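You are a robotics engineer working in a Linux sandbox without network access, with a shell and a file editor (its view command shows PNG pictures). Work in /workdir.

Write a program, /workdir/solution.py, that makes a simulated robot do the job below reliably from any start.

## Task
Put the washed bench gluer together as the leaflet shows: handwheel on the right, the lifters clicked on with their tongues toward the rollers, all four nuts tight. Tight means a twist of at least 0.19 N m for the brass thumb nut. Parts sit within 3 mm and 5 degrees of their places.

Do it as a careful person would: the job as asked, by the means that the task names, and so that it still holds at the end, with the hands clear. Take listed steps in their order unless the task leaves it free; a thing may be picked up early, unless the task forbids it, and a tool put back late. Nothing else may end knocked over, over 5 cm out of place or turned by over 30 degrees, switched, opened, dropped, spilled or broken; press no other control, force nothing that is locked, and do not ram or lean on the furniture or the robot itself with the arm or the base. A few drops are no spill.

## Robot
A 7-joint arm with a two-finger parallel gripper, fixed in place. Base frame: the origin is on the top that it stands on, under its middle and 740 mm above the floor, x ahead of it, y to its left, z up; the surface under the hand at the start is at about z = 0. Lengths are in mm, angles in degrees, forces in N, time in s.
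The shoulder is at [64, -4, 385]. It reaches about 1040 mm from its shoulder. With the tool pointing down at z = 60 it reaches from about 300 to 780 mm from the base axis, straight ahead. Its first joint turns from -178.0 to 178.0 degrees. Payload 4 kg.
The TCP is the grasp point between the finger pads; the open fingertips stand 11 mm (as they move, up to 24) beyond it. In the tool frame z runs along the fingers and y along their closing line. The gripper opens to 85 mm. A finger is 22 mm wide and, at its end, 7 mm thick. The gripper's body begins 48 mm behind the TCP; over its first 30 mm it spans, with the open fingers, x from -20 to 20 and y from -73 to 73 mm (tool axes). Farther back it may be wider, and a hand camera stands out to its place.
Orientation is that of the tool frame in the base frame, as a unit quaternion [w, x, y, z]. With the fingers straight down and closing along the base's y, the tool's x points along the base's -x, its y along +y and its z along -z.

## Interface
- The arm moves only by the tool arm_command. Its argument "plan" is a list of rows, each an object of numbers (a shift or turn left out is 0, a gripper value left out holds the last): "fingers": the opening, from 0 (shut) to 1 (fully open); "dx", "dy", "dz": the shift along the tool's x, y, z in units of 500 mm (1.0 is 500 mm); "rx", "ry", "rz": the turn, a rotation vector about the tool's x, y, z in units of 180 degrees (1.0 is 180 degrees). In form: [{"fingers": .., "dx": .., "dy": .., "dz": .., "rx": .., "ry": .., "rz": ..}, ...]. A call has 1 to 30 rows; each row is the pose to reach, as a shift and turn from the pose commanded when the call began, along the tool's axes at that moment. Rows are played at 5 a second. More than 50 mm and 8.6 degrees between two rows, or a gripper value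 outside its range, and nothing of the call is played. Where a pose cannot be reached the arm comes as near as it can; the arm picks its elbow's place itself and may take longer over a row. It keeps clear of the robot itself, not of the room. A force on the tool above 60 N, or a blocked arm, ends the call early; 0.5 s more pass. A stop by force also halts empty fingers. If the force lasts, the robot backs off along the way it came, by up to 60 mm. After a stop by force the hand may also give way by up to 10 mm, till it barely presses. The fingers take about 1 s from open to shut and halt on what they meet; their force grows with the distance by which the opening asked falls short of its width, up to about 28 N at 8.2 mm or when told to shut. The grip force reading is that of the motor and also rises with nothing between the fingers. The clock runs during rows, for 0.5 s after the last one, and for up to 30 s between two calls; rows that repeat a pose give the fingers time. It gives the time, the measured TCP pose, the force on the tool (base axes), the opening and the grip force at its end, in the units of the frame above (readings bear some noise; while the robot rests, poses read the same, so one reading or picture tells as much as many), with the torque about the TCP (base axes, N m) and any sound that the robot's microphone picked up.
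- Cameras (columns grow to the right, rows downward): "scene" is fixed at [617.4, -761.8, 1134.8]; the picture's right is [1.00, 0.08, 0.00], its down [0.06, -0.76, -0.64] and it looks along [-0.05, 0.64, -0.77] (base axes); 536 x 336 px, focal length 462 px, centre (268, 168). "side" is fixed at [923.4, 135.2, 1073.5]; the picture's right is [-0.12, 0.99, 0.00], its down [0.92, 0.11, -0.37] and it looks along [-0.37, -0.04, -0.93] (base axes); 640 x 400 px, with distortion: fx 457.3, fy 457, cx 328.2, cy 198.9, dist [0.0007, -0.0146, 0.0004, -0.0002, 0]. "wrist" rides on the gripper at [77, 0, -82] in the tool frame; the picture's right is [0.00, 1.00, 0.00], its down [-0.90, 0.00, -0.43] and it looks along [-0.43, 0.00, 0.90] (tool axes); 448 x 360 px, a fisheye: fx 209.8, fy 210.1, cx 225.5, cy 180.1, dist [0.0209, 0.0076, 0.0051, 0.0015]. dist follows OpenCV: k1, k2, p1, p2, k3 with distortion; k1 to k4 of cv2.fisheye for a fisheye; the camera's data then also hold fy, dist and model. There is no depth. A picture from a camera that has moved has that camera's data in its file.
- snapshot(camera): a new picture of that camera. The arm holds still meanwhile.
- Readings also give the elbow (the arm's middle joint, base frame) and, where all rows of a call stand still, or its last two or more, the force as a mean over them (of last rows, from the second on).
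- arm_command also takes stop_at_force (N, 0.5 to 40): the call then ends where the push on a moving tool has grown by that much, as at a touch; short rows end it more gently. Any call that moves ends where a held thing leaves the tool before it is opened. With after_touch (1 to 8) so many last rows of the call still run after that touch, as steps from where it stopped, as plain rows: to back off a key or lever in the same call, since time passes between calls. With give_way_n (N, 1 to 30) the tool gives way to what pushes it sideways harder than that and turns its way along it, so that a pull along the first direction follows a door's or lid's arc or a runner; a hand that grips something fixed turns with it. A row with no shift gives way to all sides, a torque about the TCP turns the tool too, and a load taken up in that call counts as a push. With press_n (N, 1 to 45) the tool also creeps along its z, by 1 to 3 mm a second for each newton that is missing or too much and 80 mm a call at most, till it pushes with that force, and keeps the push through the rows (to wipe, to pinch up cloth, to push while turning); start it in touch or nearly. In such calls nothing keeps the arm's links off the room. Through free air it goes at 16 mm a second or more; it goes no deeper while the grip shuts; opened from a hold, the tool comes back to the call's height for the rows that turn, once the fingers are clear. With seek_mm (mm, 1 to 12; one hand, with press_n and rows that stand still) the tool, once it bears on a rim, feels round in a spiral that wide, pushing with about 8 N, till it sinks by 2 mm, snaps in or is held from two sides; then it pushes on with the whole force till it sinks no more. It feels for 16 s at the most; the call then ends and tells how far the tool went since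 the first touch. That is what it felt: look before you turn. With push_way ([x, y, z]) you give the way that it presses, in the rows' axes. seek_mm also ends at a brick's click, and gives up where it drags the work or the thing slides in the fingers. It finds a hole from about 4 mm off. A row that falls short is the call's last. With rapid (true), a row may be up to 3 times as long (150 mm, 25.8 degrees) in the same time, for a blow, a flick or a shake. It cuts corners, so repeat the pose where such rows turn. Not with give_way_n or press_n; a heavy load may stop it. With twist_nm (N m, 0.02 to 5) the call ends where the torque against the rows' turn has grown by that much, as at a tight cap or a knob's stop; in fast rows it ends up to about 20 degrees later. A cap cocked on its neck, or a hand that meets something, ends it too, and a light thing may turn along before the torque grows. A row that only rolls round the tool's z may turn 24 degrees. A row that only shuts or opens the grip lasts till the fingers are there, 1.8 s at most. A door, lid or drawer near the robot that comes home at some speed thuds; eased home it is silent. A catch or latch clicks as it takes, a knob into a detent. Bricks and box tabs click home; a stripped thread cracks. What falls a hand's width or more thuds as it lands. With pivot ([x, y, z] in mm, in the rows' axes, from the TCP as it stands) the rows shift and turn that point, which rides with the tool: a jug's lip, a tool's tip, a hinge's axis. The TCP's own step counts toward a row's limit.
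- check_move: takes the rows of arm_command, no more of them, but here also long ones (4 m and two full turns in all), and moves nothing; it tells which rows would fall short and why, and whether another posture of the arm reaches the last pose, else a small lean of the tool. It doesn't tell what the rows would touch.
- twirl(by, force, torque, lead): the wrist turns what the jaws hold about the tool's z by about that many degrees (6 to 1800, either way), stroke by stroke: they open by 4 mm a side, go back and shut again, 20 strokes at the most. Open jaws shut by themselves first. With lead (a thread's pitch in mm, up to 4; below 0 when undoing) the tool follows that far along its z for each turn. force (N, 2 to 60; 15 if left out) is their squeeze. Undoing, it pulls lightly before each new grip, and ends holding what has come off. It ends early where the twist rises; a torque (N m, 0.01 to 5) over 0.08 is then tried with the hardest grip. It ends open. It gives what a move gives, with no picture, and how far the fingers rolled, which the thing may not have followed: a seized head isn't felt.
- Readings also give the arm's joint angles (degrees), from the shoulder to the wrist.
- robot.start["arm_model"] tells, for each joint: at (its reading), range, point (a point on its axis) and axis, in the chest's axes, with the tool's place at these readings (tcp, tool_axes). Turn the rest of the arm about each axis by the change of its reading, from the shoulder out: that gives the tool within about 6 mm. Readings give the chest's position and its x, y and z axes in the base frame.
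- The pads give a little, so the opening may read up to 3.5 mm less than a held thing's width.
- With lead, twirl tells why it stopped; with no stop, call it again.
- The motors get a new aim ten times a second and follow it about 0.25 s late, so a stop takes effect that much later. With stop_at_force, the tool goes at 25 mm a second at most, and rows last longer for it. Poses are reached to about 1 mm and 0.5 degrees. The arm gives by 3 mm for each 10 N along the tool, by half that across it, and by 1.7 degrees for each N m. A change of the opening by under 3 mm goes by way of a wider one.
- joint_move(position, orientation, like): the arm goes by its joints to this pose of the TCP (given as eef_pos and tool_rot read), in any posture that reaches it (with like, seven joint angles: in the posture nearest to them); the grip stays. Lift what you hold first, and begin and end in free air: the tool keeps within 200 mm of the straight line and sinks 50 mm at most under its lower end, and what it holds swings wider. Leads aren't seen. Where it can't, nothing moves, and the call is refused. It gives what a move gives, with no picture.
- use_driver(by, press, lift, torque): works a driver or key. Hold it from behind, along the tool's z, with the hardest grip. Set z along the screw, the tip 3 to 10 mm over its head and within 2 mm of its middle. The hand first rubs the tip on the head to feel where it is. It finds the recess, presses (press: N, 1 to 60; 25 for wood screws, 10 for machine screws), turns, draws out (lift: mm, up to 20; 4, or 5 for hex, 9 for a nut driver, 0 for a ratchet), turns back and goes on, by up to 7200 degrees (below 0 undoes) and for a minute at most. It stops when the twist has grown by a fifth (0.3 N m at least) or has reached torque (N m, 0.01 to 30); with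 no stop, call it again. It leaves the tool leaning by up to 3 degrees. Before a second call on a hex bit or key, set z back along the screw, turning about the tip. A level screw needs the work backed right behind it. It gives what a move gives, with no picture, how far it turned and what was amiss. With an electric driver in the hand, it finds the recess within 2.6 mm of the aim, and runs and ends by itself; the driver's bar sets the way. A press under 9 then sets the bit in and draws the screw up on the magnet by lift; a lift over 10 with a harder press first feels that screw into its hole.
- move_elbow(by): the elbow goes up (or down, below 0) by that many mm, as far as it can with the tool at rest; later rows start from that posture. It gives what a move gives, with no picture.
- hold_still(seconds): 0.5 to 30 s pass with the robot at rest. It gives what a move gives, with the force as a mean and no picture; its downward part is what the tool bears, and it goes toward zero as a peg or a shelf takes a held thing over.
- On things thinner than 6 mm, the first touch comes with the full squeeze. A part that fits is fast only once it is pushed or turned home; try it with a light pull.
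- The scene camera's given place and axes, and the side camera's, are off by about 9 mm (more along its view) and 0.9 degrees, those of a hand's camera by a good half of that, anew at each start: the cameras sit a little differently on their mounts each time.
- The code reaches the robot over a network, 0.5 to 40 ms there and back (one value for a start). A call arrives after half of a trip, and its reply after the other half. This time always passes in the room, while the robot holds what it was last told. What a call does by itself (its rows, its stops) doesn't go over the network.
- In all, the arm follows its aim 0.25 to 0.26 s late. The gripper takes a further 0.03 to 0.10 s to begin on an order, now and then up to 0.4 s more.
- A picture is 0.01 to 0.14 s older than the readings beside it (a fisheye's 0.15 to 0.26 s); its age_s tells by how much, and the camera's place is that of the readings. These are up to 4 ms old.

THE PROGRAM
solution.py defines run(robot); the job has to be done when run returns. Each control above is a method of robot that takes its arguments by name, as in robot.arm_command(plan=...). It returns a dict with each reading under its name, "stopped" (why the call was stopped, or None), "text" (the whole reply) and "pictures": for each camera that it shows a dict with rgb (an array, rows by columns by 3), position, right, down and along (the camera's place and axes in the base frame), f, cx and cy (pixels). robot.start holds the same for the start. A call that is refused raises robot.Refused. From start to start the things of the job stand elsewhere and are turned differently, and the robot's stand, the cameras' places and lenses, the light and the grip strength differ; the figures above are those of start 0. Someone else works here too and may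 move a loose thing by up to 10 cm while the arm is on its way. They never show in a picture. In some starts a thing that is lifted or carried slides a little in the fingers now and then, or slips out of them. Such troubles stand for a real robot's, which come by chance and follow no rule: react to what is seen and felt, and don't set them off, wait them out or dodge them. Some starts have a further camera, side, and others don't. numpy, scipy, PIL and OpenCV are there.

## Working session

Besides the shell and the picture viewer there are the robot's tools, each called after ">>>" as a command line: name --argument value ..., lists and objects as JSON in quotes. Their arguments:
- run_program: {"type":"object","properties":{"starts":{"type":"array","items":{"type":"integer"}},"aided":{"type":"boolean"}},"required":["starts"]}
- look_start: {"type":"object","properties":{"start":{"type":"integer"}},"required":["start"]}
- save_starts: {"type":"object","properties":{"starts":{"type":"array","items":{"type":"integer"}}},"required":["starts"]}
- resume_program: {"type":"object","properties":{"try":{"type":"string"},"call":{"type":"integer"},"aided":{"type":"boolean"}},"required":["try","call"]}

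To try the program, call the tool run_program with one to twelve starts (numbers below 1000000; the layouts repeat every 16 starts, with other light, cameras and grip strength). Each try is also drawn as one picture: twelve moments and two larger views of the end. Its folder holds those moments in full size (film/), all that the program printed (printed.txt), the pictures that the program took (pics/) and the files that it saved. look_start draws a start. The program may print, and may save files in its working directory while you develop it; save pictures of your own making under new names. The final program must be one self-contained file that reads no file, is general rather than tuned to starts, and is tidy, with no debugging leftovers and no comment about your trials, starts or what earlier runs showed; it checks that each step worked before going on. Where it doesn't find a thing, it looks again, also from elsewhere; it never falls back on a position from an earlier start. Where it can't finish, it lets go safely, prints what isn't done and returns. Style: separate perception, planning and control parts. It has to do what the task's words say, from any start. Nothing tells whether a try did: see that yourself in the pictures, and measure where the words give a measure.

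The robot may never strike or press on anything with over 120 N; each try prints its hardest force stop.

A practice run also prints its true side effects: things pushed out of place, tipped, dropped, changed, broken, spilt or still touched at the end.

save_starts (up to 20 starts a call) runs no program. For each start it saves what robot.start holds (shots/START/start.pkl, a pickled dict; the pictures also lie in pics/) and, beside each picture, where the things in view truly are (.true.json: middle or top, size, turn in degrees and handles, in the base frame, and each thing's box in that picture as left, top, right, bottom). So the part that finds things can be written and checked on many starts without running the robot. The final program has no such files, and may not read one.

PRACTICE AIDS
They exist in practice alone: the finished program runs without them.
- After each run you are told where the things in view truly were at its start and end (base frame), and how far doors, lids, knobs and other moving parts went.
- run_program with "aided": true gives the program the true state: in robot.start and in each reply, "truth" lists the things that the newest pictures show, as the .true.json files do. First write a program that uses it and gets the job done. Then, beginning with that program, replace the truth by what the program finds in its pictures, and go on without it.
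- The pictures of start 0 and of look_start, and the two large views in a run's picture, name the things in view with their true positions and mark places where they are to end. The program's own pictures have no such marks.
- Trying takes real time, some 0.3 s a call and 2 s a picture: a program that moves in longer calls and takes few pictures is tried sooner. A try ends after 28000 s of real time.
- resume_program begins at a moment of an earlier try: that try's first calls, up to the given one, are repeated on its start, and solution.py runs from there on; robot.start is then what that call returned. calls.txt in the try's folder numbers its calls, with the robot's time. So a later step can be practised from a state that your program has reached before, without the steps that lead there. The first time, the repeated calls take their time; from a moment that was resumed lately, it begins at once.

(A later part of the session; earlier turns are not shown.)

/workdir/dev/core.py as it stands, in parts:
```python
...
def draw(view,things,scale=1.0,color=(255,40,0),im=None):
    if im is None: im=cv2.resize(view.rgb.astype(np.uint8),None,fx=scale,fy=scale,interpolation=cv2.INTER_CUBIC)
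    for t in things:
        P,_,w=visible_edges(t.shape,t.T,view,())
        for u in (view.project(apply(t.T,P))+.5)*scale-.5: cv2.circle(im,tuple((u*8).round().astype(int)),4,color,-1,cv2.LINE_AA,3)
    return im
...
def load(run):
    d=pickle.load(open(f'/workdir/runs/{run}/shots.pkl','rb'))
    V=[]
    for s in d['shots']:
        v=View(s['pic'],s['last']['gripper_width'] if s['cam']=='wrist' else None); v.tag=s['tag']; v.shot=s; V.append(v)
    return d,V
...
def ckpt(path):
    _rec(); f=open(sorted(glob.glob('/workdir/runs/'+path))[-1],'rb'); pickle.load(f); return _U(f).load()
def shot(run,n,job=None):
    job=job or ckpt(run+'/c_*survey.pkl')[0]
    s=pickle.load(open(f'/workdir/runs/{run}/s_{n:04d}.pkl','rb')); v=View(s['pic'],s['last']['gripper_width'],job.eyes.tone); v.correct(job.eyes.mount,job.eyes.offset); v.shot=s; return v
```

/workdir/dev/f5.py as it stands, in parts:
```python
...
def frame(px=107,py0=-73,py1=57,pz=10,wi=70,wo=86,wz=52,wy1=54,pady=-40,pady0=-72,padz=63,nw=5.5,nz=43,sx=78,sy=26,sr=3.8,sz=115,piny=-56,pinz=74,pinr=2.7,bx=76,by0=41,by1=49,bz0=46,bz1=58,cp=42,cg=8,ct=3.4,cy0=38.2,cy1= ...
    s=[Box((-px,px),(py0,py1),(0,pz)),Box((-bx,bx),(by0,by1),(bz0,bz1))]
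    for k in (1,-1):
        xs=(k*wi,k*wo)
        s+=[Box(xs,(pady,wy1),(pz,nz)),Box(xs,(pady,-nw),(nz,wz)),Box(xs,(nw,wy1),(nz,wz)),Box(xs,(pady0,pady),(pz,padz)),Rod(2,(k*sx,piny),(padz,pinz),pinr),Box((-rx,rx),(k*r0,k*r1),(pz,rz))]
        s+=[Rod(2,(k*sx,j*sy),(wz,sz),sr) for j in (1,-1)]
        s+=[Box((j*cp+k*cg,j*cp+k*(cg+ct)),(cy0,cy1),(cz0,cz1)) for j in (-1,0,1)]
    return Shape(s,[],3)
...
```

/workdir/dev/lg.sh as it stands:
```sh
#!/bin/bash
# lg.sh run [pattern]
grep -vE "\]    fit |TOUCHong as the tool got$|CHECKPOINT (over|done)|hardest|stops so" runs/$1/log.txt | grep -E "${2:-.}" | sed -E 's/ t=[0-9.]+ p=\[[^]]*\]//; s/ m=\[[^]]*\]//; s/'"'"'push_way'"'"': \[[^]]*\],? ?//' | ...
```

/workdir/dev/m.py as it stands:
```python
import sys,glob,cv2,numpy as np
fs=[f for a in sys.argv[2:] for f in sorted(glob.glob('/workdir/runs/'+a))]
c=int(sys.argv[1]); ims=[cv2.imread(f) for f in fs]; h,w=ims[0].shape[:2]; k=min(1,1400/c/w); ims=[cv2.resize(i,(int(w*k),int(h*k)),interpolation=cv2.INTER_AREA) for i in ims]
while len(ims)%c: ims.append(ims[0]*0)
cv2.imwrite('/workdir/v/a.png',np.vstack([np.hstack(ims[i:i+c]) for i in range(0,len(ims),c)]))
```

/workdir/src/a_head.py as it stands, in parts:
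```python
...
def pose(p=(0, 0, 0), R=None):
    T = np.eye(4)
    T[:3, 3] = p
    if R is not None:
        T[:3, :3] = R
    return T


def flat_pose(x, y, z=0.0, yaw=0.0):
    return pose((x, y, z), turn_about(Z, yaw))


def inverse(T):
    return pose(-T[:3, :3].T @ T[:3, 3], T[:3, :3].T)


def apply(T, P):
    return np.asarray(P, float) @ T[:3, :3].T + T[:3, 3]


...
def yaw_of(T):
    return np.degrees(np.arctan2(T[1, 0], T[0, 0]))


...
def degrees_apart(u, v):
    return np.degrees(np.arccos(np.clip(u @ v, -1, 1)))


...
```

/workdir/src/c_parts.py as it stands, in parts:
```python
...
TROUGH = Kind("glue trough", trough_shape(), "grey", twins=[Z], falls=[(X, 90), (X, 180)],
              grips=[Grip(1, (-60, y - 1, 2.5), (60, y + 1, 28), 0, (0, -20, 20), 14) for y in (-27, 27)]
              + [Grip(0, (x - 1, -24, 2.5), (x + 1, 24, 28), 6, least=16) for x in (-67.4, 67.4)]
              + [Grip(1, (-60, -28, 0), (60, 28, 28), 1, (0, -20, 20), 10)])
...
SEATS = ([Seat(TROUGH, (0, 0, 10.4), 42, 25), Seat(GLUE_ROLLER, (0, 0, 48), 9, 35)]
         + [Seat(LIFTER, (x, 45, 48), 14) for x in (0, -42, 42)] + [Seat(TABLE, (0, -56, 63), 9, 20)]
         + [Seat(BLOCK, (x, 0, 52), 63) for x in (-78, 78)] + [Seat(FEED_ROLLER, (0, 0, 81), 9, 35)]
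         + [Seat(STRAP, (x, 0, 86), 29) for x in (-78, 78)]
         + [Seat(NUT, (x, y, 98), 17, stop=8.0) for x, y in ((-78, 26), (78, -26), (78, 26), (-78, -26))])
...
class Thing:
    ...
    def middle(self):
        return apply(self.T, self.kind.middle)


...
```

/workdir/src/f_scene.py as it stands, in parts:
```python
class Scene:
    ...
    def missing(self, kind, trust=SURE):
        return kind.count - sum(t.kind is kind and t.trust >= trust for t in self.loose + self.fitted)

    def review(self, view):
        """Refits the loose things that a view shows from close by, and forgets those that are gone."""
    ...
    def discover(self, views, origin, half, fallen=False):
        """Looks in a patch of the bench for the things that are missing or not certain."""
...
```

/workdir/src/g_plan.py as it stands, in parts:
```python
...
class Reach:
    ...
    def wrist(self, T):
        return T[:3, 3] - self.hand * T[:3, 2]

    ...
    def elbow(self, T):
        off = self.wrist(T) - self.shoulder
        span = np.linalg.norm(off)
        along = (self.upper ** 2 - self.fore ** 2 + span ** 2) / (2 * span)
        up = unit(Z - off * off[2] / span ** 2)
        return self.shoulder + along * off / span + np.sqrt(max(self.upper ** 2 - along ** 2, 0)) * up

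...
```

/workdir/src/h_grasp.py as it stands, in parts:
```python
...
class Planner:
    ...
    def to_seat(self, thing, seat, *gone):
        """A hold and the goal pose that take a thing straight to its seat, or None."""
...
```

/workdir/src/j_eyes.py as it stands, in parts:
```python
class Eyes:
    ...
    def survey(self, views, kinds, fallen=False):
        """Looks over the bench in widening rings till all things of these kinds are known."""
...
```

```bash
cd /workdir; for s in 7 10 11 12; do echo == $s; dev/lg.sh 030_start$s 'TROUBLE|left the tool|thud|put down|way out|short|check:|REFUSED|joint_mo' 150; done; echo == 13;  dev/lg.sh 030_start13 'TROUBLE|left|thud|put down|way out|short|hover|grip|held|down|confirm|frame|\(' 170 | head -50
```

```text
== 7
   [322] arm_comm 6 {} f=[-0.4, 0.0, -0.2] w=0.0 q7=118 stopped in row 6: the held thing left the tool; the commanded pose is now the measured one
[324] TROUBLE the bearing block is not in the fingers as it was taken
[389] put down at 3.22 [-0.5 -0.8 -0.6]
[613] put down at -2.09 [-0.2  0.5  0.7]
[678] put down at -0.24 [0.1 0.4 0.6]
   [700] arm_comm 17 {} f=[0.4, -0.3, 0.3] w=0.2 q7=26 stopped in row 7: the held thing left the tool; the commanded pose is now the measured one
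[700] TROUBLE the arm stopped on its way: stopped in row 7: the held thing left the tool; the commanded pose is now the measured one
[727] put down at -0.04 [-0.2  0.2  0.7]
[747] put down at 0.19 [ 0.3 -0.1  1.1]
[769] put down at -2.74 [-0.4  0.3  1.1]
[790] put down at -0.21 [ 0.1 -0.5  0. ]
   [807] arm_comm 17 {} f=[0.1, 0.1, -0.3] w=0.1 q7=-76 stopped in row 16: the held thing left the tool; the commanded pose is now the measured one
[807] TROUBLE the arm stopped on its way: stopped in row 16: the held thing left the tool; the commanded pose is now the measured one
[875] TROUBLE the arm stopped on its way: stopped in row 4: the arm was blocked (forearm on something outside); the commanded pose is now the measured
[883] put down at -2.69 [0.5 1.5 0.1]
[897] TROUBLE the arm stopped on its way: stopped in row 3: the arm was blocked (upper arm on something outside); the commanded pose is now the measur
== 10
[177] TROUBLE the fingers missed the sheet lifter
[307] way out [12.5  21.65 45.  ]
[397] put down at 0.03 [-0.4  0.2  0.1]
== 11
== 12
== 13
[71] frame [414.89 309.88  -0.02] -179.66 mount [4.11 3.36 7.51] [ 1.33 -0.28  0.15]
[71] [('leaflet', 0.69), ('table', 0.79), ('roller', 0.74), ('roller', 0.71), ('trough', 0.8), ('rest', 0.8), ('rest', 0.88), ('block', 0.94), ('lifter', 0.77), ('lifter'
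[86] hover glue trough [617.33 486.35  14.34] moved 2.01 0.3 score 0.9
[92] grip 0.0 2.0 off [-0.63  0.32  0.23] force 34.7
[98] TROUBLE the fingers missed the glue trough
[118] hover glue trough [604.31 395.75  14.  ] moved 0.86 0.08 score 0.91
[124] grip 55.9 56.0 off [-0.26  0.51  0.98] force 42.5
[127] held 0.84 w 55.9 force [ 0.4 -0.5 -2.7]
[131] put down at -0.44 [-0.3  0.4 -1.4]
[140] hover glue trough [234.38 489.67  13.96] moved 1.02 0.4 score 0.94
[145] grip 56.1 56.0 off [-0.36  0.35  0.62] force 41.8
[148] held 0.89 w 56.1 force [-0.4 -0.2 -1. ]
[154] put down at 0.47 [ 0.4 -0.1 -1.9]
[161] hover glue trough [232.8  488.25  13.98] moved 1.17 0.14 score 0.87
[166] grip 55.9 56.0 off [-0.09  0.06  0.4 ] force 42.3
[169] held 0.78 w 55.9 force [-0.7  0.2 -2.2]
[173] put down at 0.75 [-0.9  0.2 -3. ]
[180] hover glue trough [233.2  488.03  13.99] moved 1.0 0.1 score 0.89
[184] grip 55.9 56.0 off [ 0.27  0.39 -0.01] force 41.4
[187] held 0.9 w 55.9 force [ 1.   0.5 -2.6]
[191] put down at 0.59 [-1.   0.4 -2.4]
[198] hover glue trough [233.17 488.18  14.03] moved 0.91 0.05 score 0.87
[204] grip 55.9 56.0 off [-0.54 -0.11  0.75] force 41.4
[207] held 0.87 w 55.9 force [-0.6  0.5 -2.2]
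[211] put down at 0.63 [-0.6 -0.2 -0.7]
[218] hover glue trough [233.78 488.55  13.98] moved 0.27 0.19 score 0.92
[224] grip 56.1 56.0 off [ 0.53  0.17 -0.3 ] force 41.5
[227] held 0.86 w 56.1 force [-0.2  0.2 -3.7]
[231] put down at 0.58 [ 0.1  0.9 -1.2]
[234] TROUBLE the glue trough cannot be held as it needs to be
[238] hover glue trough [233.96 489.21  14.05] moved 0.42 0.13 score 0.86
[242] grip 55.8 56.0 off [-0.16  0.09  0.74] force 42.5
[245] held 0.86 w 55.8 force [ 0.8  0.3 -3.2]
[249] put down at -0.05 [-0.8  0.  -1. ]
[256] hover glue trough [233.41 488.88  14.12] moved 0.46 0.4 score 0.91
[262] grip 56.0 56.0 off [ 0.32 -0.16 -0.23] force 41.9
[265] held 0.82 w 56.0 force [ 0.8  0.2 -2.5]
[269] put down at -0.08 [ 0.2  0.1 -2.5]
[276] hover glue trough [233.69 489.11  14.07] moved 0.35 0.48 score 0.87
[281] grip 56.1 56.0 off [-0.43  0.2   0.61] force 41.7
[284] held 0.87 w 56.1 force [ 0.4 -0.5 -1.9]
[288] put down at 0.17 [ 1.2  1.  -3.3]
[295] hover glue trough [233.89 488.22  14.08] moved 0.59 0.13 score 0.88
[301] grip 56.1 56.0 off [-0.53 -0.43  0.31] force 41.9
[304] held 0.75 w 56.1 force [ 0.2 -0.1 -2.4]
[308] put down at 2.36 [-0.3  0.  -1.3]
[316] hover glue trough [233.32 489.43  13.94] moved 0.8 0.17 score 0.9
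[322] grip 55.9 56.0 off [-0.32  0.42  0.34] force 42.2
[325] held 0.82 w 55.9 force [-0.5  0.3 -2. ]
[329] put down at 0.64 [ 1.  -0.3 -2.5]
```

```bash
cd /workdir; dev/lg.sh 030_start9 'TROUBLE|left|thud|put down|way out|short|hover|grip|held|down|confirm|frame|\(' 150 | awk 'NR<3 || NR>36' | head -70
```

```text
[68] frame [415.2  309.87   0.08] -180.0 mount [-0.23  4.96  8.58] [-1.03 -1.13  0.27]
[68] [('leaflet', 0.73), ('roller', 0.82), ('roller', 0.84), ('trough', 0.85), ('rest', 0.77), ('rest', 0.9), ('block', 0.95), ('lifter', 0.86), ('lif
[279] held 0.83 w 13.9 force [ 0.1 -0.1 -0.1]
[284] down [ 0.2   0.47 12.73] ['pop']
   [285] arm_comm 3 {'press_n': 9.0, 'seek_mm': 3.0} f=[0.5, 0.0, 0.7] w=13.9 q7=40 the tool went since the first touch: [-0.1, 1.4, -9.6] | heard: sn
[286] TROUBLE the sheet lifter will not go onto its seat
[294] put down at 2.63 [-0.4 -0.3  0.6]
[305] hover sheet lifter [243.64 379.38  12.08] moved 0.4 0.45 score 0.93
[309] grip 13.8 14.0 off [-0.47  0.02 -0.04] force 25.3
[312] held 0.76 w 13.8 force [-0.2  0.5 -0.3]
[318] held 0.73 w 13.8 force [-0.3 -0.9  0. ]
[323] down [-0.03 -0.61 17.6 ] []
   [324] arm_comm 3 {'press_n': 9.0, 'seek_mm': 3.0} f=[0.2, -1.0, 0.6] w=13.8 q7=50 the tool went since the first touch: [-0.4, 0.3, -10.7] | heard: 
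[329] held 0.79 w 13.8 force [ 0.  -0.2 -0.5]
[334] down [-0.07  0.3  16.53] ['pop']
   [335] arm_comm 3 {'press_n': 9.0, 'seek_mm': 3.0} f=[-1.3, -0.5, 0.0] w=13.8 q7=50 the tool went since the first touch: [-0.2, 1.1, -9.7] | heard: 
[340] held 0.77 w 13.8 force [-0.3  0.4 -0.1]
[345] down [-0.02 -0.1  16.55] ['pop']
   [346] arm_comm 3 {'press_n': 9.0, 'seek_mm': 3.0} f=[2.0, 0.5, 0.3] w=13.8 q7=49 the tool went since the first touch: [-0.5, 1.1, -9.7] | heard: sn
[347] TROUBLE the sheet lifter will not go onto its seat
[357] put down at 6.68 [ 0.5 -0.5 -1. ]
[368] hover sheet lifter [240.81 375.08  12.05] moved 0.18 0.46 score 0.91
[372] grip 13.9 14.0 off [-0.31  0.04 -0.42] force 24.3
[375] held 0.89 w 13.9 force [ 0.2  0.  -0.3]
[381] held 0.8 w 13.9 force [0.  0.5 0. ]
[386] down [ 0.04  0.23 -0.08] ['snap']
[392] confirm 0.93 rise 1.27 0.57
[408] hover feed table [  5.59 363.89   9.24] moved 0.66 0.14 score 0.84
[414] grip 7.9 6.5 off [-0.16  0.69 -0.17] force 24.6
[417] held 0.82 w 7.9 force [ 0.5  0.2 -1.3]
[423] held 0.81 w 7.9 force [-0.6 -0.2 -0.7]
[428] down [-0.32 -0.08  0.05] []
[434] confirm 0.77 rise 0.12 0.22
[449] hover bearing block [152.95 526.02  17.05] moved 1.02 1.19 score 0.96
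[454] grip 16.0 15.8 off [ 0.03  0.61 -0.13] force 24.9
[457] held 0.94 w 16.0 force [0.4 0.4 0.2]
[461] held 0.9 w 16.0 force [-0.4 -0.5  0.1]
[467] down [ 0.2  -0.02 -0.22] []
[474] confirm 0.86 rise 0.1 1.53
[490] hover bearing block [ -1.2  496.79  16.9 ] moved 0.48 0.14 score 0.89
[495] grip 16.2 15.8 off [-0.28 -0.27  0.32] force 24.9
[498] held 0.92 w 16.2 force [ 0.3  0.7 -0.4]
   [500] arm_comm 18 {} f=[-0.5, -0.8, 0.2] w=0.0 q7=76 stopped in row 9: the held thing left the tool; the commanded pose is now the measured one
[500] TROUBLE the arm stopped on its way: stopped in row 9: the held thing left the tool; the commanded pose is now the measured one
[516] hover bearing block [ 55.1  520.97   7.94] moved 0.52 0.09 score 0.93
[520] grip 70.0 69.6 off [-0.67 -0.48  0.49] force 24.6
[523] held 0.87 w 70.0 force [ 0.7  0.7 -0.3]
[537] put down at 1.44 [-0.5 -1.8  1.1]
[548] hover bearing block [161.04 399.67   7.87] moved 0.95 0.78 score 0.87
[553] grip 70.0 69.6 off [0.05 0.07 0.26] force 24.9
[556] held 0.92 w 70.0 force [ 1.1  0.2 -0.7]
[560] put down at -0.03 [ 0.   0.4 -0.4]
[567] hover bearing block [250.06 369.98   7.82] moved 0.19 0.03 score 0.86
[573] grip 70.0 69.6 off [-0.26  0.28 -0.19] force 24.3
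[576] held 0.84 w 70.0 force [-0.7 -0.5  0.1]
[580] put down at 0.22 [-0.2 -0.2  1. ]
[587] hover bearing block [159.65 400.37   8.01] moved 0.77 0.08 score 0.87
[593] grip 70.0 69.6 off [-0.45 -0.13 -0.68] force 25.1
[596] held 0.89 w 70.0 force [-0.8  0.4 -1.1]
[600] put down at 0.61 [ 0.9 -0.7 -0.2]
[607] hover bearing block [250.24 370.03   7.89] moved 0.32 0.49 score 0.85
[613] grip 70.2 69.6 off [0.26 0.13 0.13] force 24.2
[616] held 0.83 w 70.2 force [-0.2 -0.2 -0.2]
[620] put down at 0.09 [ 0.4 -0.4  1.4]
[627] hover bearing block [159.73 400.31   7.99] moved 0.66 0.06 score 0.87
[633] grip 69.6 69.6 off [-0.13  0.41  0.43] force 24.7
[636] held 0.85 w 69.6 force [-0.6  0.4 -1.5]
[640] put down at 0.09 [ 0.6  1.1 -0.7]
[643] TROUBLE the bearing block cannot be held as it needs to be
[647] hover bearing block [249.82 369.7    7.93] moved 0.5 0.61 score 0.86
```

```bash
cd /workdir; dev/lg.sh 030_start7 '.' 200 | awk -F'[][]' '$2>=590' | grep -vE "^\[[0-9]+\] (held|grip)" | cut -c1-190 | tail -95
```

```text
[594] elbow 23 23 miss 4.49 off 52.97 room [237.83 143.46 180.52]
[598] elbow 17 17 miss 8.33 off 12.58 room [270.85 187.05 107.37]
[600] hover thumb nut [713.63 334.97   5.94] moved 0.85 0.0 score 0.78
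[611] elbow 23 23 miss 7.91 off 49.08 room [152.58 100.6   87.38]
[613] put down at -2.09 [-0.2  0.5  0.7]
[618] elbow 17 17 miss 11.67 off 63.1 room [249.06 158.98 135.22]
[621] hover thumb nut [417.84 311.32   5.99] moved 0.44 0.0 score 0.83
[633] elbow 30 30 miss 2.39 off 118.17 room [213.88 128.49 150.27]
[641] down [-0.09 -0.18  7.68] []
[647] confirm 0.82 rise 8.49 0.9
[652] elbow 10 10 miss 4.06 off 9.71 room [261.77 163.49 182.41]
[656] elbow 24 24 miss 3.85 off 136.91 room [302.22 200.75 167.75]
[662] elbow 19 19 miss 6.91 off 13.96 room [259.27 176.25 114.78]
[664] hover thumb nut [765.41 314.27   5.9 ] moved 0.28 0.0 score 0.92
[675] elbow 23 23 miss 6.29 off 76.06 room [103.02  80.32  64.  ]
[678] put down at -0.24 [0.1 0.4 0.6]
[683] elbow 13 18 miss 14.04 off 147.99 room [245.02 185.83 116.5 ]
[685] elbow 5 5 miss 2.27 off 112.34 room [267.09 178.46 139.65]
[688] hover thumb nut [417.38 312.05   5.98] moved 0.6 0.0 score 0.87
   [700] arm_comm 17 {} f=[0.4, -0.3, 0.3] w=0.2 q7=26 stopped in row 7: the held thing left the tool; the commanded pose is now the measured one
[700] TROUBLE the arm stopped on its way: stopped in row 7: the held thing left the tool; the commanded pose is now the measured one
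[705] elbow 8 8 miss 3.41 off 95.49 room [262.7  172.71 141.42]
[711] elbow 21 21 miss 5.1 off 50.29 room [175.71 109.63 118.22]
[713] hover thumb nut [401.01 314.33  12.06] moved 0.44 2.18 score 0.87
[724] elbow 16 16 miss 2.07 off 102.65 room [147.28  98.09 121.46]
[727] put down at -0.04 [-0.2  0.2  0.7]
[732] elbow 3 1 miss 0.59 off 29.41 room [215.36 123.88 127.89]
[734] hover thumb nut [361.34 236.19  12.09] moved 3.22 1.44 score 0.75
[744] elbow 28 28 miss 3.44 off 131.1 room [270.42 188.32 141.52]
[747] put down at 0.19 [ 0.3 -0.1  1.1]
[753] elbow 3 1 miss 1.98 off 16.85 room [230.18 141.05 131.6 ]
[755] hover thumb nut [417.29 311.79  12.1 ] moved 0.48 1.9 score 0.78
[766] elbow 30 30 miss 7.21 off 117.97 room [139.43  94.92 126.69]
[769] put down at -2.74 [-0.4  0.3  1.1]
[774] elbow 3 1 miss 2.11 off 68.12 room [179.24 108.3  122.58]
[777] hover thumb nut [363.68 234.47  12.09] moved 2.94 1.29 score 0.76
[787] elbow 28 28 miss 3.82 off 88.53 room [260.62 172.2  144.56]
[790] put down at -0.21 [ 0.1 -0.5  0. ]
[795] elbow 3 1 miss 1.18 off 22.67 room [232.03 142.81 130.29]
[797] hover thumb nut [417.74 311.93  12.09] moved 0.55 0.64 score 0.79
   [807] arm_comm 17 {} f=[0.1, 0.1, -0.3] w=0.1 q7=-76 stopped in row 16: the held thing left the tool; the commanded pose is now the measured one
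[807] TROUBLE the arm stopped on its way: stopped in row 16: the held thing left the tool; the commanded pose is now the measured one
[812] elbow 7 7 miss 3.37 off 9.88 room [232.42 140.77 135.48]
[817] elbow 33 33 miss 6.95 off 118.84 room [187.76 156.63  60.68]
[820] hover thumb nut [376.73 178.76   9.7 ] moved 3.29 4.89 score 0.85
[830] elbow 21 21 miss 4.76 off 54.83 room [269.37 175.54 163.9 ]
[837] down [-0.03  0.65  3.77] []
[843] confirm 0.89 rise 0.15 1.03
[848] elbow 12 12 miss 1.15 off 95.48 room [285.79 185.4  174.65]
[854] elbow 24 24 miss 5.69 off 50.46 room [238.65 144.21 180.78]
[858] elbow 16 16 miss 7.35 off 9.94 room [272.91 189.2  106.24]
[860] hover thumb nut [848.99 298.63   5.9 ] moved 0.38 0.18 score 0.95
[871] elbow 23 32 miss 5.97 off 129.41 room [47.51 55.72 71.27]
[873] elbow 3 9 miss 4.4 off 146.87 room [10.44 37.38 62.8 ]
   [874] move_elb 0 {'by': 39.62114778206342} f=[0.0, 0.0, 0.2] w=25.0 q7=-126 out of reach, approached as far as the arm can: row 1
[875] TROUBLE the arm stopped on its way: stopped in row 4: the arm was blocked (forearm on something outside); the commanded pose is now the measured one
   [876] hold_sti 0 {'seconds': 0.5} f=[-0.4, 1.5, -1.3] w=25.0 q7=-127 the forearm leant on something, up to 35 N
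   [877] arm_comm 8 {'stop_at_force': 15.0} f=[-0.9, 0.7, 0.2] w=25.0 q7=-122 the forearm leant on something, up to 32 N
[880] elbow 12 12 miss 58.33 off 116.57 room [216.88 167.88  84.81]
[883] put down at -2.69 [0.5 1.5 0.1]
[889] elbow 15 15 miss 129.44 off 247.42 room [ 15.64  60.52 100.82]
[895] elbow 3 17 miss 3.02 off 360.29 room [-21.85  42.95 109.25]
   [896] arm_comm 6 {} f=[-0.7, 0.3, -0.2] w=84.9 q7=-140 the upper arm leant on something, up to 51 N
[896] elbow 3 14 miss 6.36 off 368.23 room [-27.95  42.86 101.88]
[897] TROUBLE the arm stopped on its way: stopped in row 3: the arm was blocked (upper arm on something outside); the commanded pose is now the measured one
[901] elbow 14 14 miss 7.57 off 14.52 room [228.21 139.09 128.02]
[903] hover thumb nut [416.84 311.5    5.91] moved 0.56 0.0 score 0.9
[913] elbow 29 29 miss 7.09 off 122.35 room [216.16 123.51 179.32]
[921] down [ 0.2  -0.21  7.51] []
[927] confirm 0.89 rise 8.24 0.57
```

View /workdir/runs/030_start7/film.png

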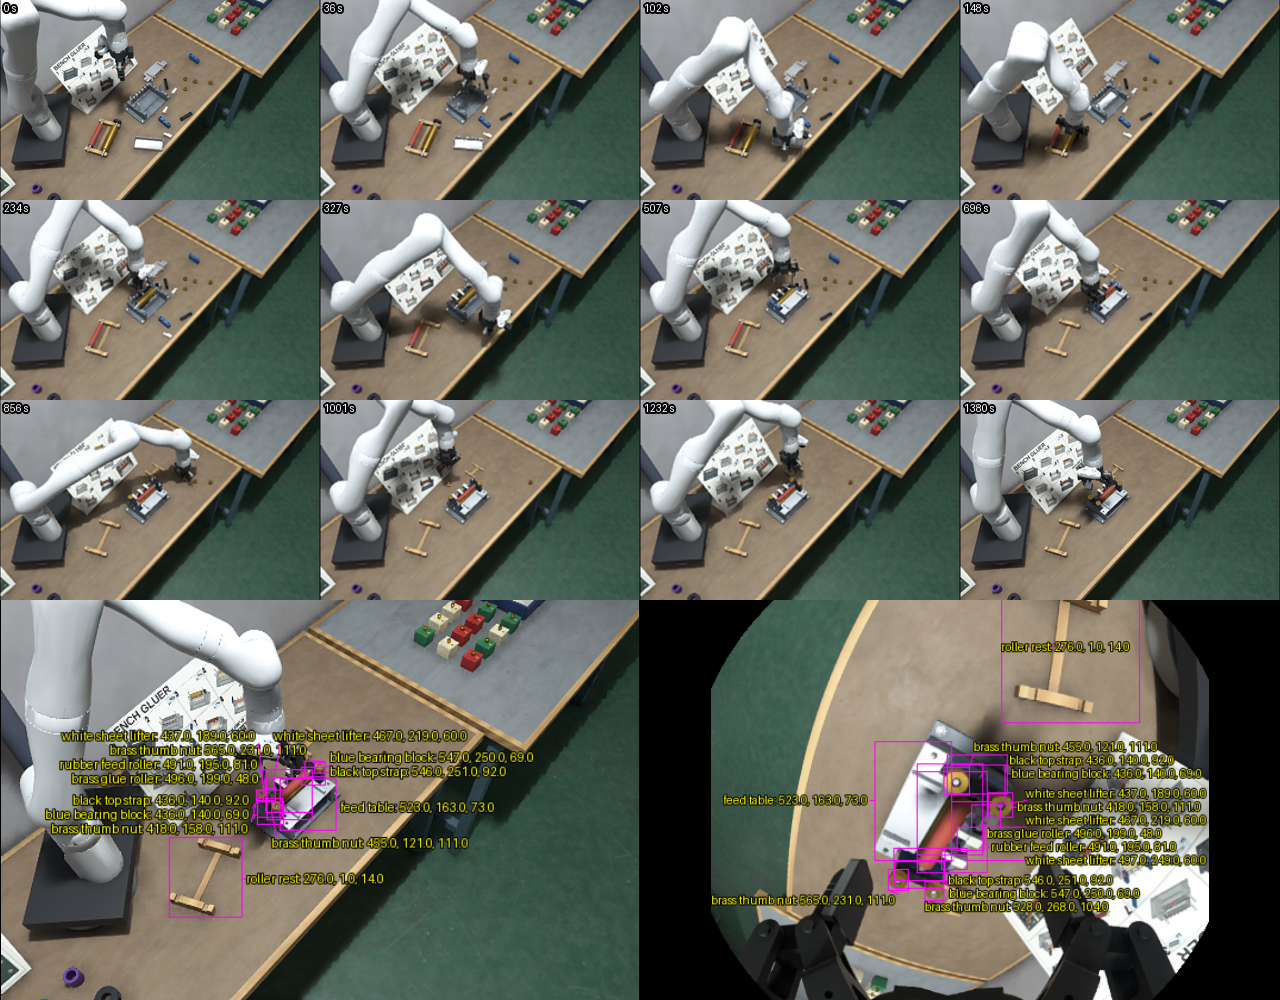

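```bash
cd /workdir/dev; cat > t22.py <<'EOF'
from core import *
run='030_start7'
job,_=ckpt(run+'/c_*done13.pkl'); R=job.arm.reach
for f in sorted(glob.glob(f'/workdir/runs/{run}/s_0[89]*.pkl'))[-12:]:
    s=pickle.load(open(f,'rb'))['last']; w,x,y,z=s['tool_rot']; T=pose(s['eef_pos'],Rotation.from_quat([x,y,z,w]).as_matrix())
    print(f[-8:-4],s['eef_pos'],s['joint angles'],'elb',np.array(s['elbow']),R.elbow(T),'lean',round(degrees_apart(T[:3,2],-Z)),'span',round(np.linalg.norm(R.wrist(T)-R.shoulder)))
print(pickle.load(open('/workdir/shots/7/start.pkl','rb'))['arm_model'])
print(job.scene.frame.T[:3,3],yaw_of(job.scene.frame.T),[(t.kind.name,t.T[:2,3],yaw_of(t.T)) for t in job.scene.fixed], R.upper,R.fore,R.hand)
print([(t.kind.name,t.middle) for t in job.scene.loose])
EOF
python t22.py; grep -h "move_elb" ../runs/0[23]*/log.txt | cut -c1-200 | head; sed -n '868,900p' ../runs/030_start7/calls.txt | tr '\n' ';'
```

```text
0828 [371.6, 186.3, 75.7] [43.2, 49.1, -11.4, 121.8, 68.2, 36.2, 15.6] elb [294.1 214.1 659.9] [254.09 245.82 665.7 ] lean 25 span 368
0832 [528.2, 267.8, 168.9] [21.0, 46.4, -15.3, 84.8, 14.6, 50.5, 3.8] elb [344.5 104.4 674.8] [318.14 148.61 681.89] lean 0 span 546
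0843 [528.0, 267.9, 190.2] [20.4, 44.6, -15.8, 83.9, 13.5, 53.0, 4.5] elb [337.4  99.1 688.1] [310.29 142.32 691.54] lean 0 span 549
0851 [487.4, 220.5, 185.2] [13.9, 40.1, -20.9, 96.5, 18.4, 46.9, 56.6] elb [323.7  58.2 707. ] [289.5  118.91 716.73] lean 0 span 494
0856 [507.9, 174.5, 184.1] [33.6, 38.7, 19.3, 97.8, -16.7, 46.3, -57.3] elb [284.8 141.3 713.9] [300.96  93.65 716.69] lean 0 span 493
0860 [807.3, 287.2, 89.2] [24.7, 68.4, 5.2, 57.0, 0.6, 25.2, -11.0] elb [415.9 159.1 540. ] [420.88 151.08 539.52] lean 30 span 648
0869 [841.6, 297.0, 73.2] [24.0, 75.1, 5.2, 43.8, 0.6, 31.5, -10.5] elb [435.1 161.1 490.6] [435.79 155.23 492.91] lean 30 span 683
0891 [421.8, 311.5, 90.0] [77.4, 65.7, 64.4, 102.0, 111.4, -61.6, -175.4] elb [154.1 375.7 552.8] [295.45 204.26 667.36] lean 0 span 477
0903 [417.1, 312.0, 97.4] [39.8, 46.8, -1.8, 101.0, 2.4, 32.2, 18.7] elb [300.8 190.3 672.8] [290.79 201.68 672.99] lean 0 span 475
0910 [416.5, 311.0, 73.0] [40.6, 49.8, -0.8, 100.9, 1.8, 29.6, 19.0] elb [307.5 204.4 657.4] [301.08 211.78 656.88] lean 0 span 475
0916 [455.4, 121.4, 169.3] [22.7, 33.5, 8.0, 111.5, -7.4, 35.5, -114.9] elb [277.5  85.6 736.4] [281.68  68.42 735.75] lean 0 span 424
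0927 [454.7, 121.9, 193.9] [22.7, 30.7, 7.9, 110.2, -6.2, 39.7, -116.1] elb [259.7  77.  746.9] [264.83  63.39 746.76] lean 0 span 430
{'at': [-12.04, 20.98, -47.29, 104.52, 17.49, 62.15, 138.31], 'range': [[-175.0, 175.0], [-126.0, 126.0], [-175.0, 175.0], [2.0, 145.0], [-175.0, 175.0], [-117.0, 117.0], [-175.0, 175.0]], 'point': [[60.0, 0.0, -128.3], [58.9, -5.3, 0.0], [131.2, -27.2, 196.5], [201.5, -37.8, 394.6], [335.8, 89.6, 298.4], [405.6, 151.9, 248.7], [405.4, 151.5, 81.3]], 'axis': [[0.0, 0.0, 1.0], [0.2086, 0.978, 0.0], [-0.3502, 0.0747, -0.9337], [-0.5296, 0.8064, 0.2632], [-0.6601, -0.5866, 0.4692], [-0.6652, 0.7467, -0.0024], [0.0002, 0.0034, 1.0]], 'slides': [False, False, False, False, False, False, False], 'tcp': [405.4, 151.0, -60.8], 'tool_axes': [[-1.0, -0.0002, 0.0002], [-0.0002, 1.0, -0.0034], [-0.0002, -0.0034, -1.0]]}
[491.38 194.59   0.  ] 44.85830966005211 [("robot's stand", array([0., 0.]), np.float64(0.0)), ("robot's post", array([-70., 175.]), np.float64(0.0)), ('frame', array([491.38, 194.59]), np.float64(44.85830966005211)), ('leaflet', array([246.68, 366.12]), np.float64(50.76333632665714))] 420.8327102305618 314.53093647525355 309.5013731795063
[('roller rest', array([277.19,   1.48,  13.75])), ('thumb nut', array([848.64, 298.49,   5.93])), ('feed table rest', array([545.41, 405.12,   5.24]))]
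   [279] move_elb 0 {'by': 70.233432426852} t=428.1 p=[371.5, -218.9, 126.7] f=[-0.3, 0.2, -0.1] m=[0.0, -0.01, -0.02] w=85.3 q7=120 the upper arm leant on something, up to 15 N
   [874] move_elb 0 {'by': 39.62114778206342} t=1280.7 p=[446.8, 329.7, 130.8] f=[0.0, 0.0, 0.2] m=[-0.02, -0.01, 0.0] w=25.0 q7=-126 out of reach, approached as far as the arm can: row 1
868 1270.2 s hold_still;869 1270.2 s snapshot;870 1270.4 s check_move;871 1274.7 s arm_command;872 1278.1 s move_elbow;873 1279.8 s arm_command;874 1280.7 s move_elbow;875 1281.8 s arm_command;876 1282.8 s hold_still;877 1284.9 s arm_command;878 1287.4 s move_elbow;879 1287.5 s check_move;880 1289.8 s arm_command;881 1290.9 s move_elbow;882 1293.0 s arm_command;883 1295.7 s arm_command;884 1297.0 s arm_command;885 1298.9 s arm_command;886 1300.6 s arm_command;887 1302.2 s move_elbow;888 1302.2 s check_move;889 1305.4 s arm_command;890 1306.5 s hold_still;891 1306.5 s snapshot;892 1310.1 s arm_command;893 1313.6 s joint_move;894 1313.6 s check_move;895 1315.2 s arm_command;896 1316.9 s arm_command;897 1318.7 s arm_command;898 1320.9 s arm_command;899 1335.0 s joint_move;900 1335.1 s check_move;
```

```bash
cd /workdir/dev; grep -l "leant" ../runs/*/log.txt; cat > t22.py <<'EOF'
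from core import *
run='030_start13'
job,_=ckpt(run+'/c_*survey.pkl'); sc=job.scene; F=inverse(sc.frame.T)
def pr(): print([(t.kind.name.split()[-1],apply(F,t.middle).round().tolist(),round(float(t.score),2)) for t in sc.loose])
pr()
print(sorted(int(f[-8:-4]) for f in glob.glob(f'/workdir/runs/{run}/s_0[01]*.pkl'))[15:30])
tr=[t for t in sc.loose if t.kind is TROUGH][0]
t0=time.time(); print(job.planner.to_seat(tr,SEATS[0]),time.time()-t0)
EOF
python t22.py; ./lg.sh 2>/dev/null; cd ..; sed -n '1,40p' runs/030_start13/log.txt | grep -v "fit " | cut -c1-160 | tail -22
```

```text
../runs/023_start3/log.txt
../runs/024_start3/log.txt
../runs/030_start7/log.txt
[('table', [320.0, -16.0, 18.0], 0.79), ('roller', [-295.0, -4.0, 25.0], 0.74), ('roller', [-305.0, 68.0, 24.0], 0.71), ('trough', [-205.0, -174.0, 14.0], 0.8), ('rest', [-298.0, 30.0, 14.0], 0.8), ('rest', [255.0, 84.0, 6.0], 0.88), ('block', [-99.0, 104.0, 17.0], 0.94), ('lifter', [-56.0, -182.0, 12.0], 0.77), ('lifter', [-69.0, -120.0, 12.0], 0.77), ('lifter', [77.0, -143.0, 12.0], 0.72), ('nut', [175.0, 24.0, 6.0], 0.92), ('nut', [183.0, -47.0, 6.0], 0.91), ('nut', [223.0, -115.0, 6.0], 0.9), ('strap', [292.0, -178.0, 6.0], 0.86), ('strap', [300.0, -50.0, 6.0], 0.78), ('block', [441.0, -176.0, 17.0], 0.92), ('nut', [419.0, -88.0, 6.0], 0.89)]
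[71, 76, 81, 86, 98, 102, 106, 110, 114, 118, 127, 140, 148, 161, 169]
(<core.Hold object at 0x7f6cb70a2f10>, array([[ -1.  ,   0.01,   0.  , 414.89],
       [ -0.01,  -1.  ,   0.  , 309.88],
       [  0.  ,   0.  ,   1.  ,  10.38],
       [  0.  ,   0.  ,   0.  ,   1.  ]])) 0.6839418411254883
[71] frame [414.89 309.88  -0.02] -179.66 mount [4.11 3.36 7.51] [ 1.33 -0.28  0.15]
[71] [('leaflet', 0.69), ('table', 0.79), ('roller', 0.74), ('roller', 0.71), ('trough', 0.8), ('rest', 0.8), ('rest', 0.88), ('block', 0.94), ('lifter', 0.77),
[72] CHECKPOINT survey
[74] elbow 16 16 miss 9.1 off 13.94 room [145.12 126.55 181.62]
[78] elbow 24 24 miss 6.2 off 108.88 room [117.9  165.76 171.97]
[84] elbow 20 20 miss 8.39 off 21.08 room [198.77 133.72  98.47]
[86] hover glue trough [617.33 486.35  14.34] moved 2.01 0.3 score 0.9
[92] grip 0.0 2.0 off [-0.63  0.32  0.23] force 34.7
[96] elbow 5 5 miss 4.43 off 17.98 room [185.87 140.88 112.23]
[98] TROUBLE the fingers missed the glue trough
[100] elbow 11 11 miss 9.23 off 24.01 room [143.37 175.43 129.29]
[104] elbow 12 12 miss 4.07 off 27.32 room [180.95 146.71 108.54]
[108] elbow 17 17 miss 8.25 off 36.82 room [184.33  70.07 175.74]
[112] elbow 10 10 miss 4.71 off 27.03 room [142.93  91.08 185.53]
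[116] elbow 22 22 miss 14.12 off 5.42 room [171.86 157.05 105.54]
[118] hover glue trough [604.31 395.75  14.  ] moved 0.86 0.08 score 0.91
[124] grip 55.9 56.0 off [-0.26  0.51  0.98] force 42.5
[127] held 0.84 w 55.9 force [ 0.4 -0.5 -2.7]
[129] elbow 26 26 miss 5.65 off 58.55 room [199.9   94.93 144.42]
   [131] arm_comm 11 {'stop_at_force': 2.5} t=184.3 p=[234.7, 489.5, 25.6] f=[-0.3, 0.4, -1.4] m=[-0.09, 0.04, 0.0] w=55.9 q7=33 stopped in row 10: TOUCHong as 
[131] put down at -0.44 [-0.3  0.4 -1.4]
[137] elbow 3 1 miss 2.54 off 60.69 room [195.5   92.66 150.93]
```

```bash
cd /workdir/dev; cat > t22.py <<'EOF'
from core import *
run='030_start13'
job,_=ckpt(run+'/c_*survey.pkl'); sc=job.scene; F=inverse(sc.frame.T)
seen=set(map(id,sc.loose))
def pr(tag):
    print(tag,[(t.kind.name.split()[-1],apply(F,t.middle).round().tolist(),round(float(t.score),2),round(t.T[2,2],1)) for t in sc.loose if id(t) not in seen]); seen.update(map(id,sc.loose))
tr=[t for t in sc.loose if t.kind is TROUGH][0]; keep=list(sc.loose)
v=shot(run,86,job); sc.review(v); sc.discover([v],flat_pose(*tr.middle[:2]),(150,150)); pr(86)
t0=time.time();v=shot(run,98,job); sc.review(v); sc.discover([v],flat_pose(*tr.middle[:2]),(170,170),True); pr(98); print(time.time()-t0, sc.missing(TROUGH))
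V=[shot(run,n,job) for n in (102,106,110,114)]
sc.discover(V,sc.frame.T@pose(-30*Y),(400,330),True); pr(114); print(time.time()-t0)
cv2.imwrite('/workdir/v/a.png',np.hstack([draw(v,[t for t in sc.loose if t not in keep],1.5) for v in [v,V[1]]])[...,::-1])
EOF
python t22.py
```

```text
86 []
98 []
0.8400068283081055 1
114 [('trough', [-190.0, -86.0, 14.0], 0.87, np.float64(-1.0)), ('trough', [-254.0, 259.0, 28.0], 0.58, np.float64(-0.0))]
5.3652448654174805
```

View /workdir/v/a.png

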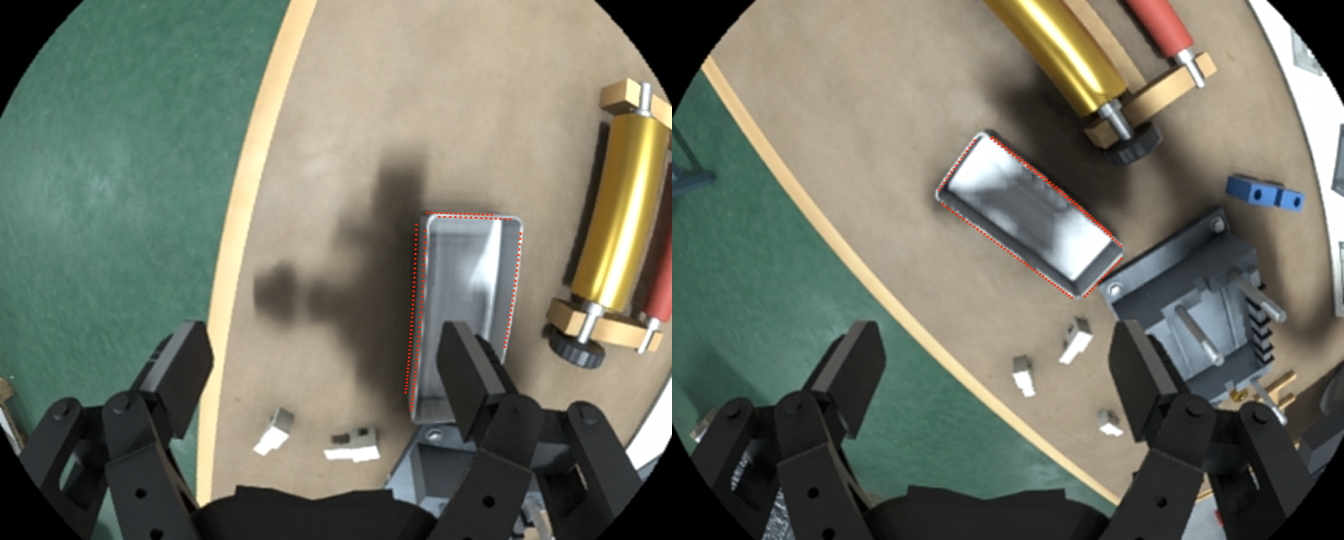

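```bash
cd /workdir; awk -F'[][]' '$2>=225 && $2<=347' runs/030_start9/log.txt | grep -v "elbow" | sed -E 's/ t=[0-9.]+//; s/ m=\[[^]]*\]//; s/'"'"'push_way'"'"': \[[^]]*\],? ?//' | cut -c1-230 | head -64; python dev/m.py 4 runs/030_start9/o_02[5-9]*.png runs/030_start9/o_03[12]*.png runs/030_start7/o_08[234]*.png; ls runs/030_start9/o_02[5-9]*.png runs/030_start9/o_03[12]*.png runs/030_start7/o_08[234]*.png
```

```text
[227] confirm 0.9 rise 0.7 0.28
[228] CHECKPOINT done3
[243] hover sheet lifter [457.57 496.66  12.09] moved 0.61 0.75 score 0.91
[248] grip 13.9 14.0 off [ 0.37  0.26 -0.36] force 25.1
[251]    fit 0.73 [0.93 0.   0.  ] -0.0
[251]    fit 0.72 [ 0.73  0.   -0.05] -0.17
[251] held 0.73 w 13.9 force [-0.1  0.3 -0.1]
[257]    fit 0.85 [0.97 0.   0.  ] -0.0
[257]    fit 0.87 [ 2.19  0.   -6.03] -7.93
[257] held 0.85 w 13.9 force [ 0.6 -0.6  0.1]
[258] CHECKPOINT over4
   [262] arm_comm 12 {'stop_at_force': 5.0} p=[373.3, 261.0, 90.8] f=[-0.5, 0.2, -0.8] w=13.9 q7=41 heard: snap | stopped in row 10: TOUCHong as the tool got
[262] down [ 0.16 -0.95  3.03] ['snap']
   [263] arm_comm 3 {'press_n': 9.0, 'seek_mm': 3.0} p=[372.7, 260.9, 90.5] f=[-0.1, 0.8, 0.8] w=13.9 q7=40 the tool went since the first touch: [-0.6, 0.0, -0.5] | stopped in row 3: it sank and bears again, or is held from two si
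[263] seek [ 0.04 -0.89  2.75]
   [264] arm_comm 7 {'stop_at_force': 15.0} p=[372.8, 261.2, 116.4] f=[0.2, -0.4, -0.1] w=13.9 q7=40 heard: pop
[268]    fit 0.81 [0.18 0.   0.  ] -0.0
[268]    fit 0.84 [ 0.84  0.   -4.51] -6.22
[268] held 0.81 w 13.9 force [ 0.1 -0.4  0.3]
[269] CHECKPOINT over4
   [273] arm_comm 12 {'stop_at_force': 5.0} p=[373.3, 260.2, 100.6] f=[0.6, -1.1, 0.8] w=13.9 q7=40 stopped in row 6: TOUCHong as the tool got
[273] down [-0.02 -0.25 12.78] ['pop']
   [274] arm_comm 3 {'press_n': 9.0, 'seek_mm': 3.0} p=[373.0, 260.8, 90.3] f=[0.1, 0.8, 0.5] w=13.9 q7=40 the tool went since the first touch: [0.0, 0.3, -0.8] | heard: snap | stopped in row 3: it sank and bears again, or is held
[274] seek [ 0.16 -0.97  2.55]
   [275] arm_comm 7 {'stop_at_force': 15.0} p=[373.7, 261.5, 117.1] f=[0.7, 0.3, 0.7] w=13.9 q7=40 heard: pop
[279]    fit 0.83 [-0.  0.  0.] -0.0
[279]    fit 0.83 [-0.19  0.    1.2 ] 2.42
[279] held 0.83 w 13.9 force [ 0.1 -0.1 -0.1]
[280] CHECKPOINT over4
   [284] arm_comm 12 {'stop_at_force': 5.0} p=[373.0, 259.4, 100.5] f=[-0.1, -0.9, 0.2] w=13.9 q7=40 stopped in row 6: TOUCHong as the tool got
[284] down [ 0.2   0.47 12.73] ['pop']
   [285] arm_comm 3 {'press_n': 9.0, 'seek_mm': 3.0} p=[373.2, 261.1, 90.4] f=[0.5, 0.0, 0.7] w=13.9 q7=40 the tool went since the first touch: [-0.1, 1.4, -9.6] | heard: snap | stopped in row 3: it sank and bears again, or is hel
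[285] seek [ 0.2  -1.15  2.58]
   [286] arm_comm 7 {'stop_at_force': 15.0} p=[372.7, 260.7, 116.8] f=[-0.2, -0.1, -0.5] w=13.9 q7=40 heard: pop
[286] TROUBLE the sheet lifter will not go onto its seat
   [294] arm_comm 11 {'stop_at_force': 2.5} p=[236.1, 392.3, 42.3] f=[-0.4, -0.3, 0.6] w=13.9 q7=-108 stopped in row 8: TOUCHong as the tool got
[294] put down at 2.63 [-0.4 -0.3  0.6]
[305] hover sheet lifter [243.64 379.38  12.08] moved 0.4 0.45 score 0.93
[309] grip 13.8 14.0 off [-0.47  0.02 -0.04] force 25.3
[312]    fit 0.76 [-0.87  0.   -0.  ] -0.0
[312]    fit 0.75 [-0.49  0.   -0.56] 0.56
[312] held 0.76 w 13.8 force [-0.2  0.5 -0.3]
[318]    fit 0.7 [0.98 0.   0.  ] -0.0
[318]    fit 0.81 [ 2.03  0.   -4.69] -5.9
[318] held 0.73 w 13.8 force [-0.3 -0.9  0. ]
[319] CHECKPOINT over4
   [323] arm_comm 11 {'stop_at_force': 5.0} p=[373.2, 260.3, 100.9] f=[0.1, 0.0, 0.7] w=13.8 q7=51 stopped in row 2: TOUCHong as the tool got
[323] down [-0.03 -0.61 17.6 ] []
   [324] arm_comm 3 {'press_n': 9.0, 'seek_mm': 3.0} p=[372.5, 260.8, 90.1] f=[0.2, -1.0, 0.6] w=13.8 q7=50 the tool went since the first touch: [-0.4, 0.3, -10.7] | heard: snap | stopped in row 3: it sank and bears again, or is h
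[324] seek [ 0.6  -1.28  6.91]
   [325] arm_comm 6 {'stop_at_force': 15.0} p=[372.7, 260.9, 111.8] f=[-0.5, -0.3, -0.3] w=13.8 q7=50 heard: pop
[329]    fit 0.79 [ 0.29  0.   -0.  ] -0.0
[329]    fit 0.83 [-0.69  0.    4.53] 2.76
[329] held 0.79 w 13.8 force [ 0.  -0.2 -0.5]
[330] CHECKPOINT over4
   [334] arm_comm 12 {'stop_at_force': 5.0} p=[373.2, 259.1, 99.8] f=[0.1, 0.1, 0.6] w=13.8 q7=50 stopped in row 3: TOUCHong as the tool got
[334] down [-0.07  0.3  16.53] ['pop']
   [335] arm_comm 3 {'press_n': 9.0, 'seek_mm': 3.0} p=[373.2, 260.9, 89.7] f=[-1.3, -0.5, 0.0] w=13.8 q7=50 the tool went since the first touch: [-0.2, 1.1, -9.7] | heard: snap | stopped in row 3: it sank and bears again, or is h
[335] seek [ 0.1 -1.6  6.5]
   [336] arm_comm 6 {'stop_at_force': 15.0} p=[373.8, 261.2, 112.2] f=[-1.0, 0.6, -0.5] w=13.8 q7=50 heard: pop
[340]    fit 0.77 [-0.1  0.  -0. ] 0.0
[340]    fit 0.83 [-1.37  0.    5.02] 2.27
[340] held 0.77 w 13.8 force [-0.3  0.4 -0.1]
[341] CHECKPOINT over4
runs/030_start7/o_0828.png
runs/030_start7/o_0832.png
runs/030_start7/o_0843.png
runs/030_start9/o_0251.png
runs/030_start9/o_0257.png
runs/030_start9/o_0268.png
runs/030_start9/o_0279.png
runs/030_start9/o_0312.png
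runs/030_start9/o_0318.png
runs/030_start9/o_0329.pngTraceback (most recent call last):
  File "/workdir/dev/m.py", line 3, in <module>
    c=int(sys.argv[1]); ims=[cv2.imread(f) for f in fs]; h,w=ims[0].shape[:2]; k=min(1,1400/c/w); ims=[cv2.resize(i,(int(w*k),int(h*k)),interpolation=cv2.INTER_AREA) for i in ims]
                                                             ~~~^^^
IndexError: list index out of range
```

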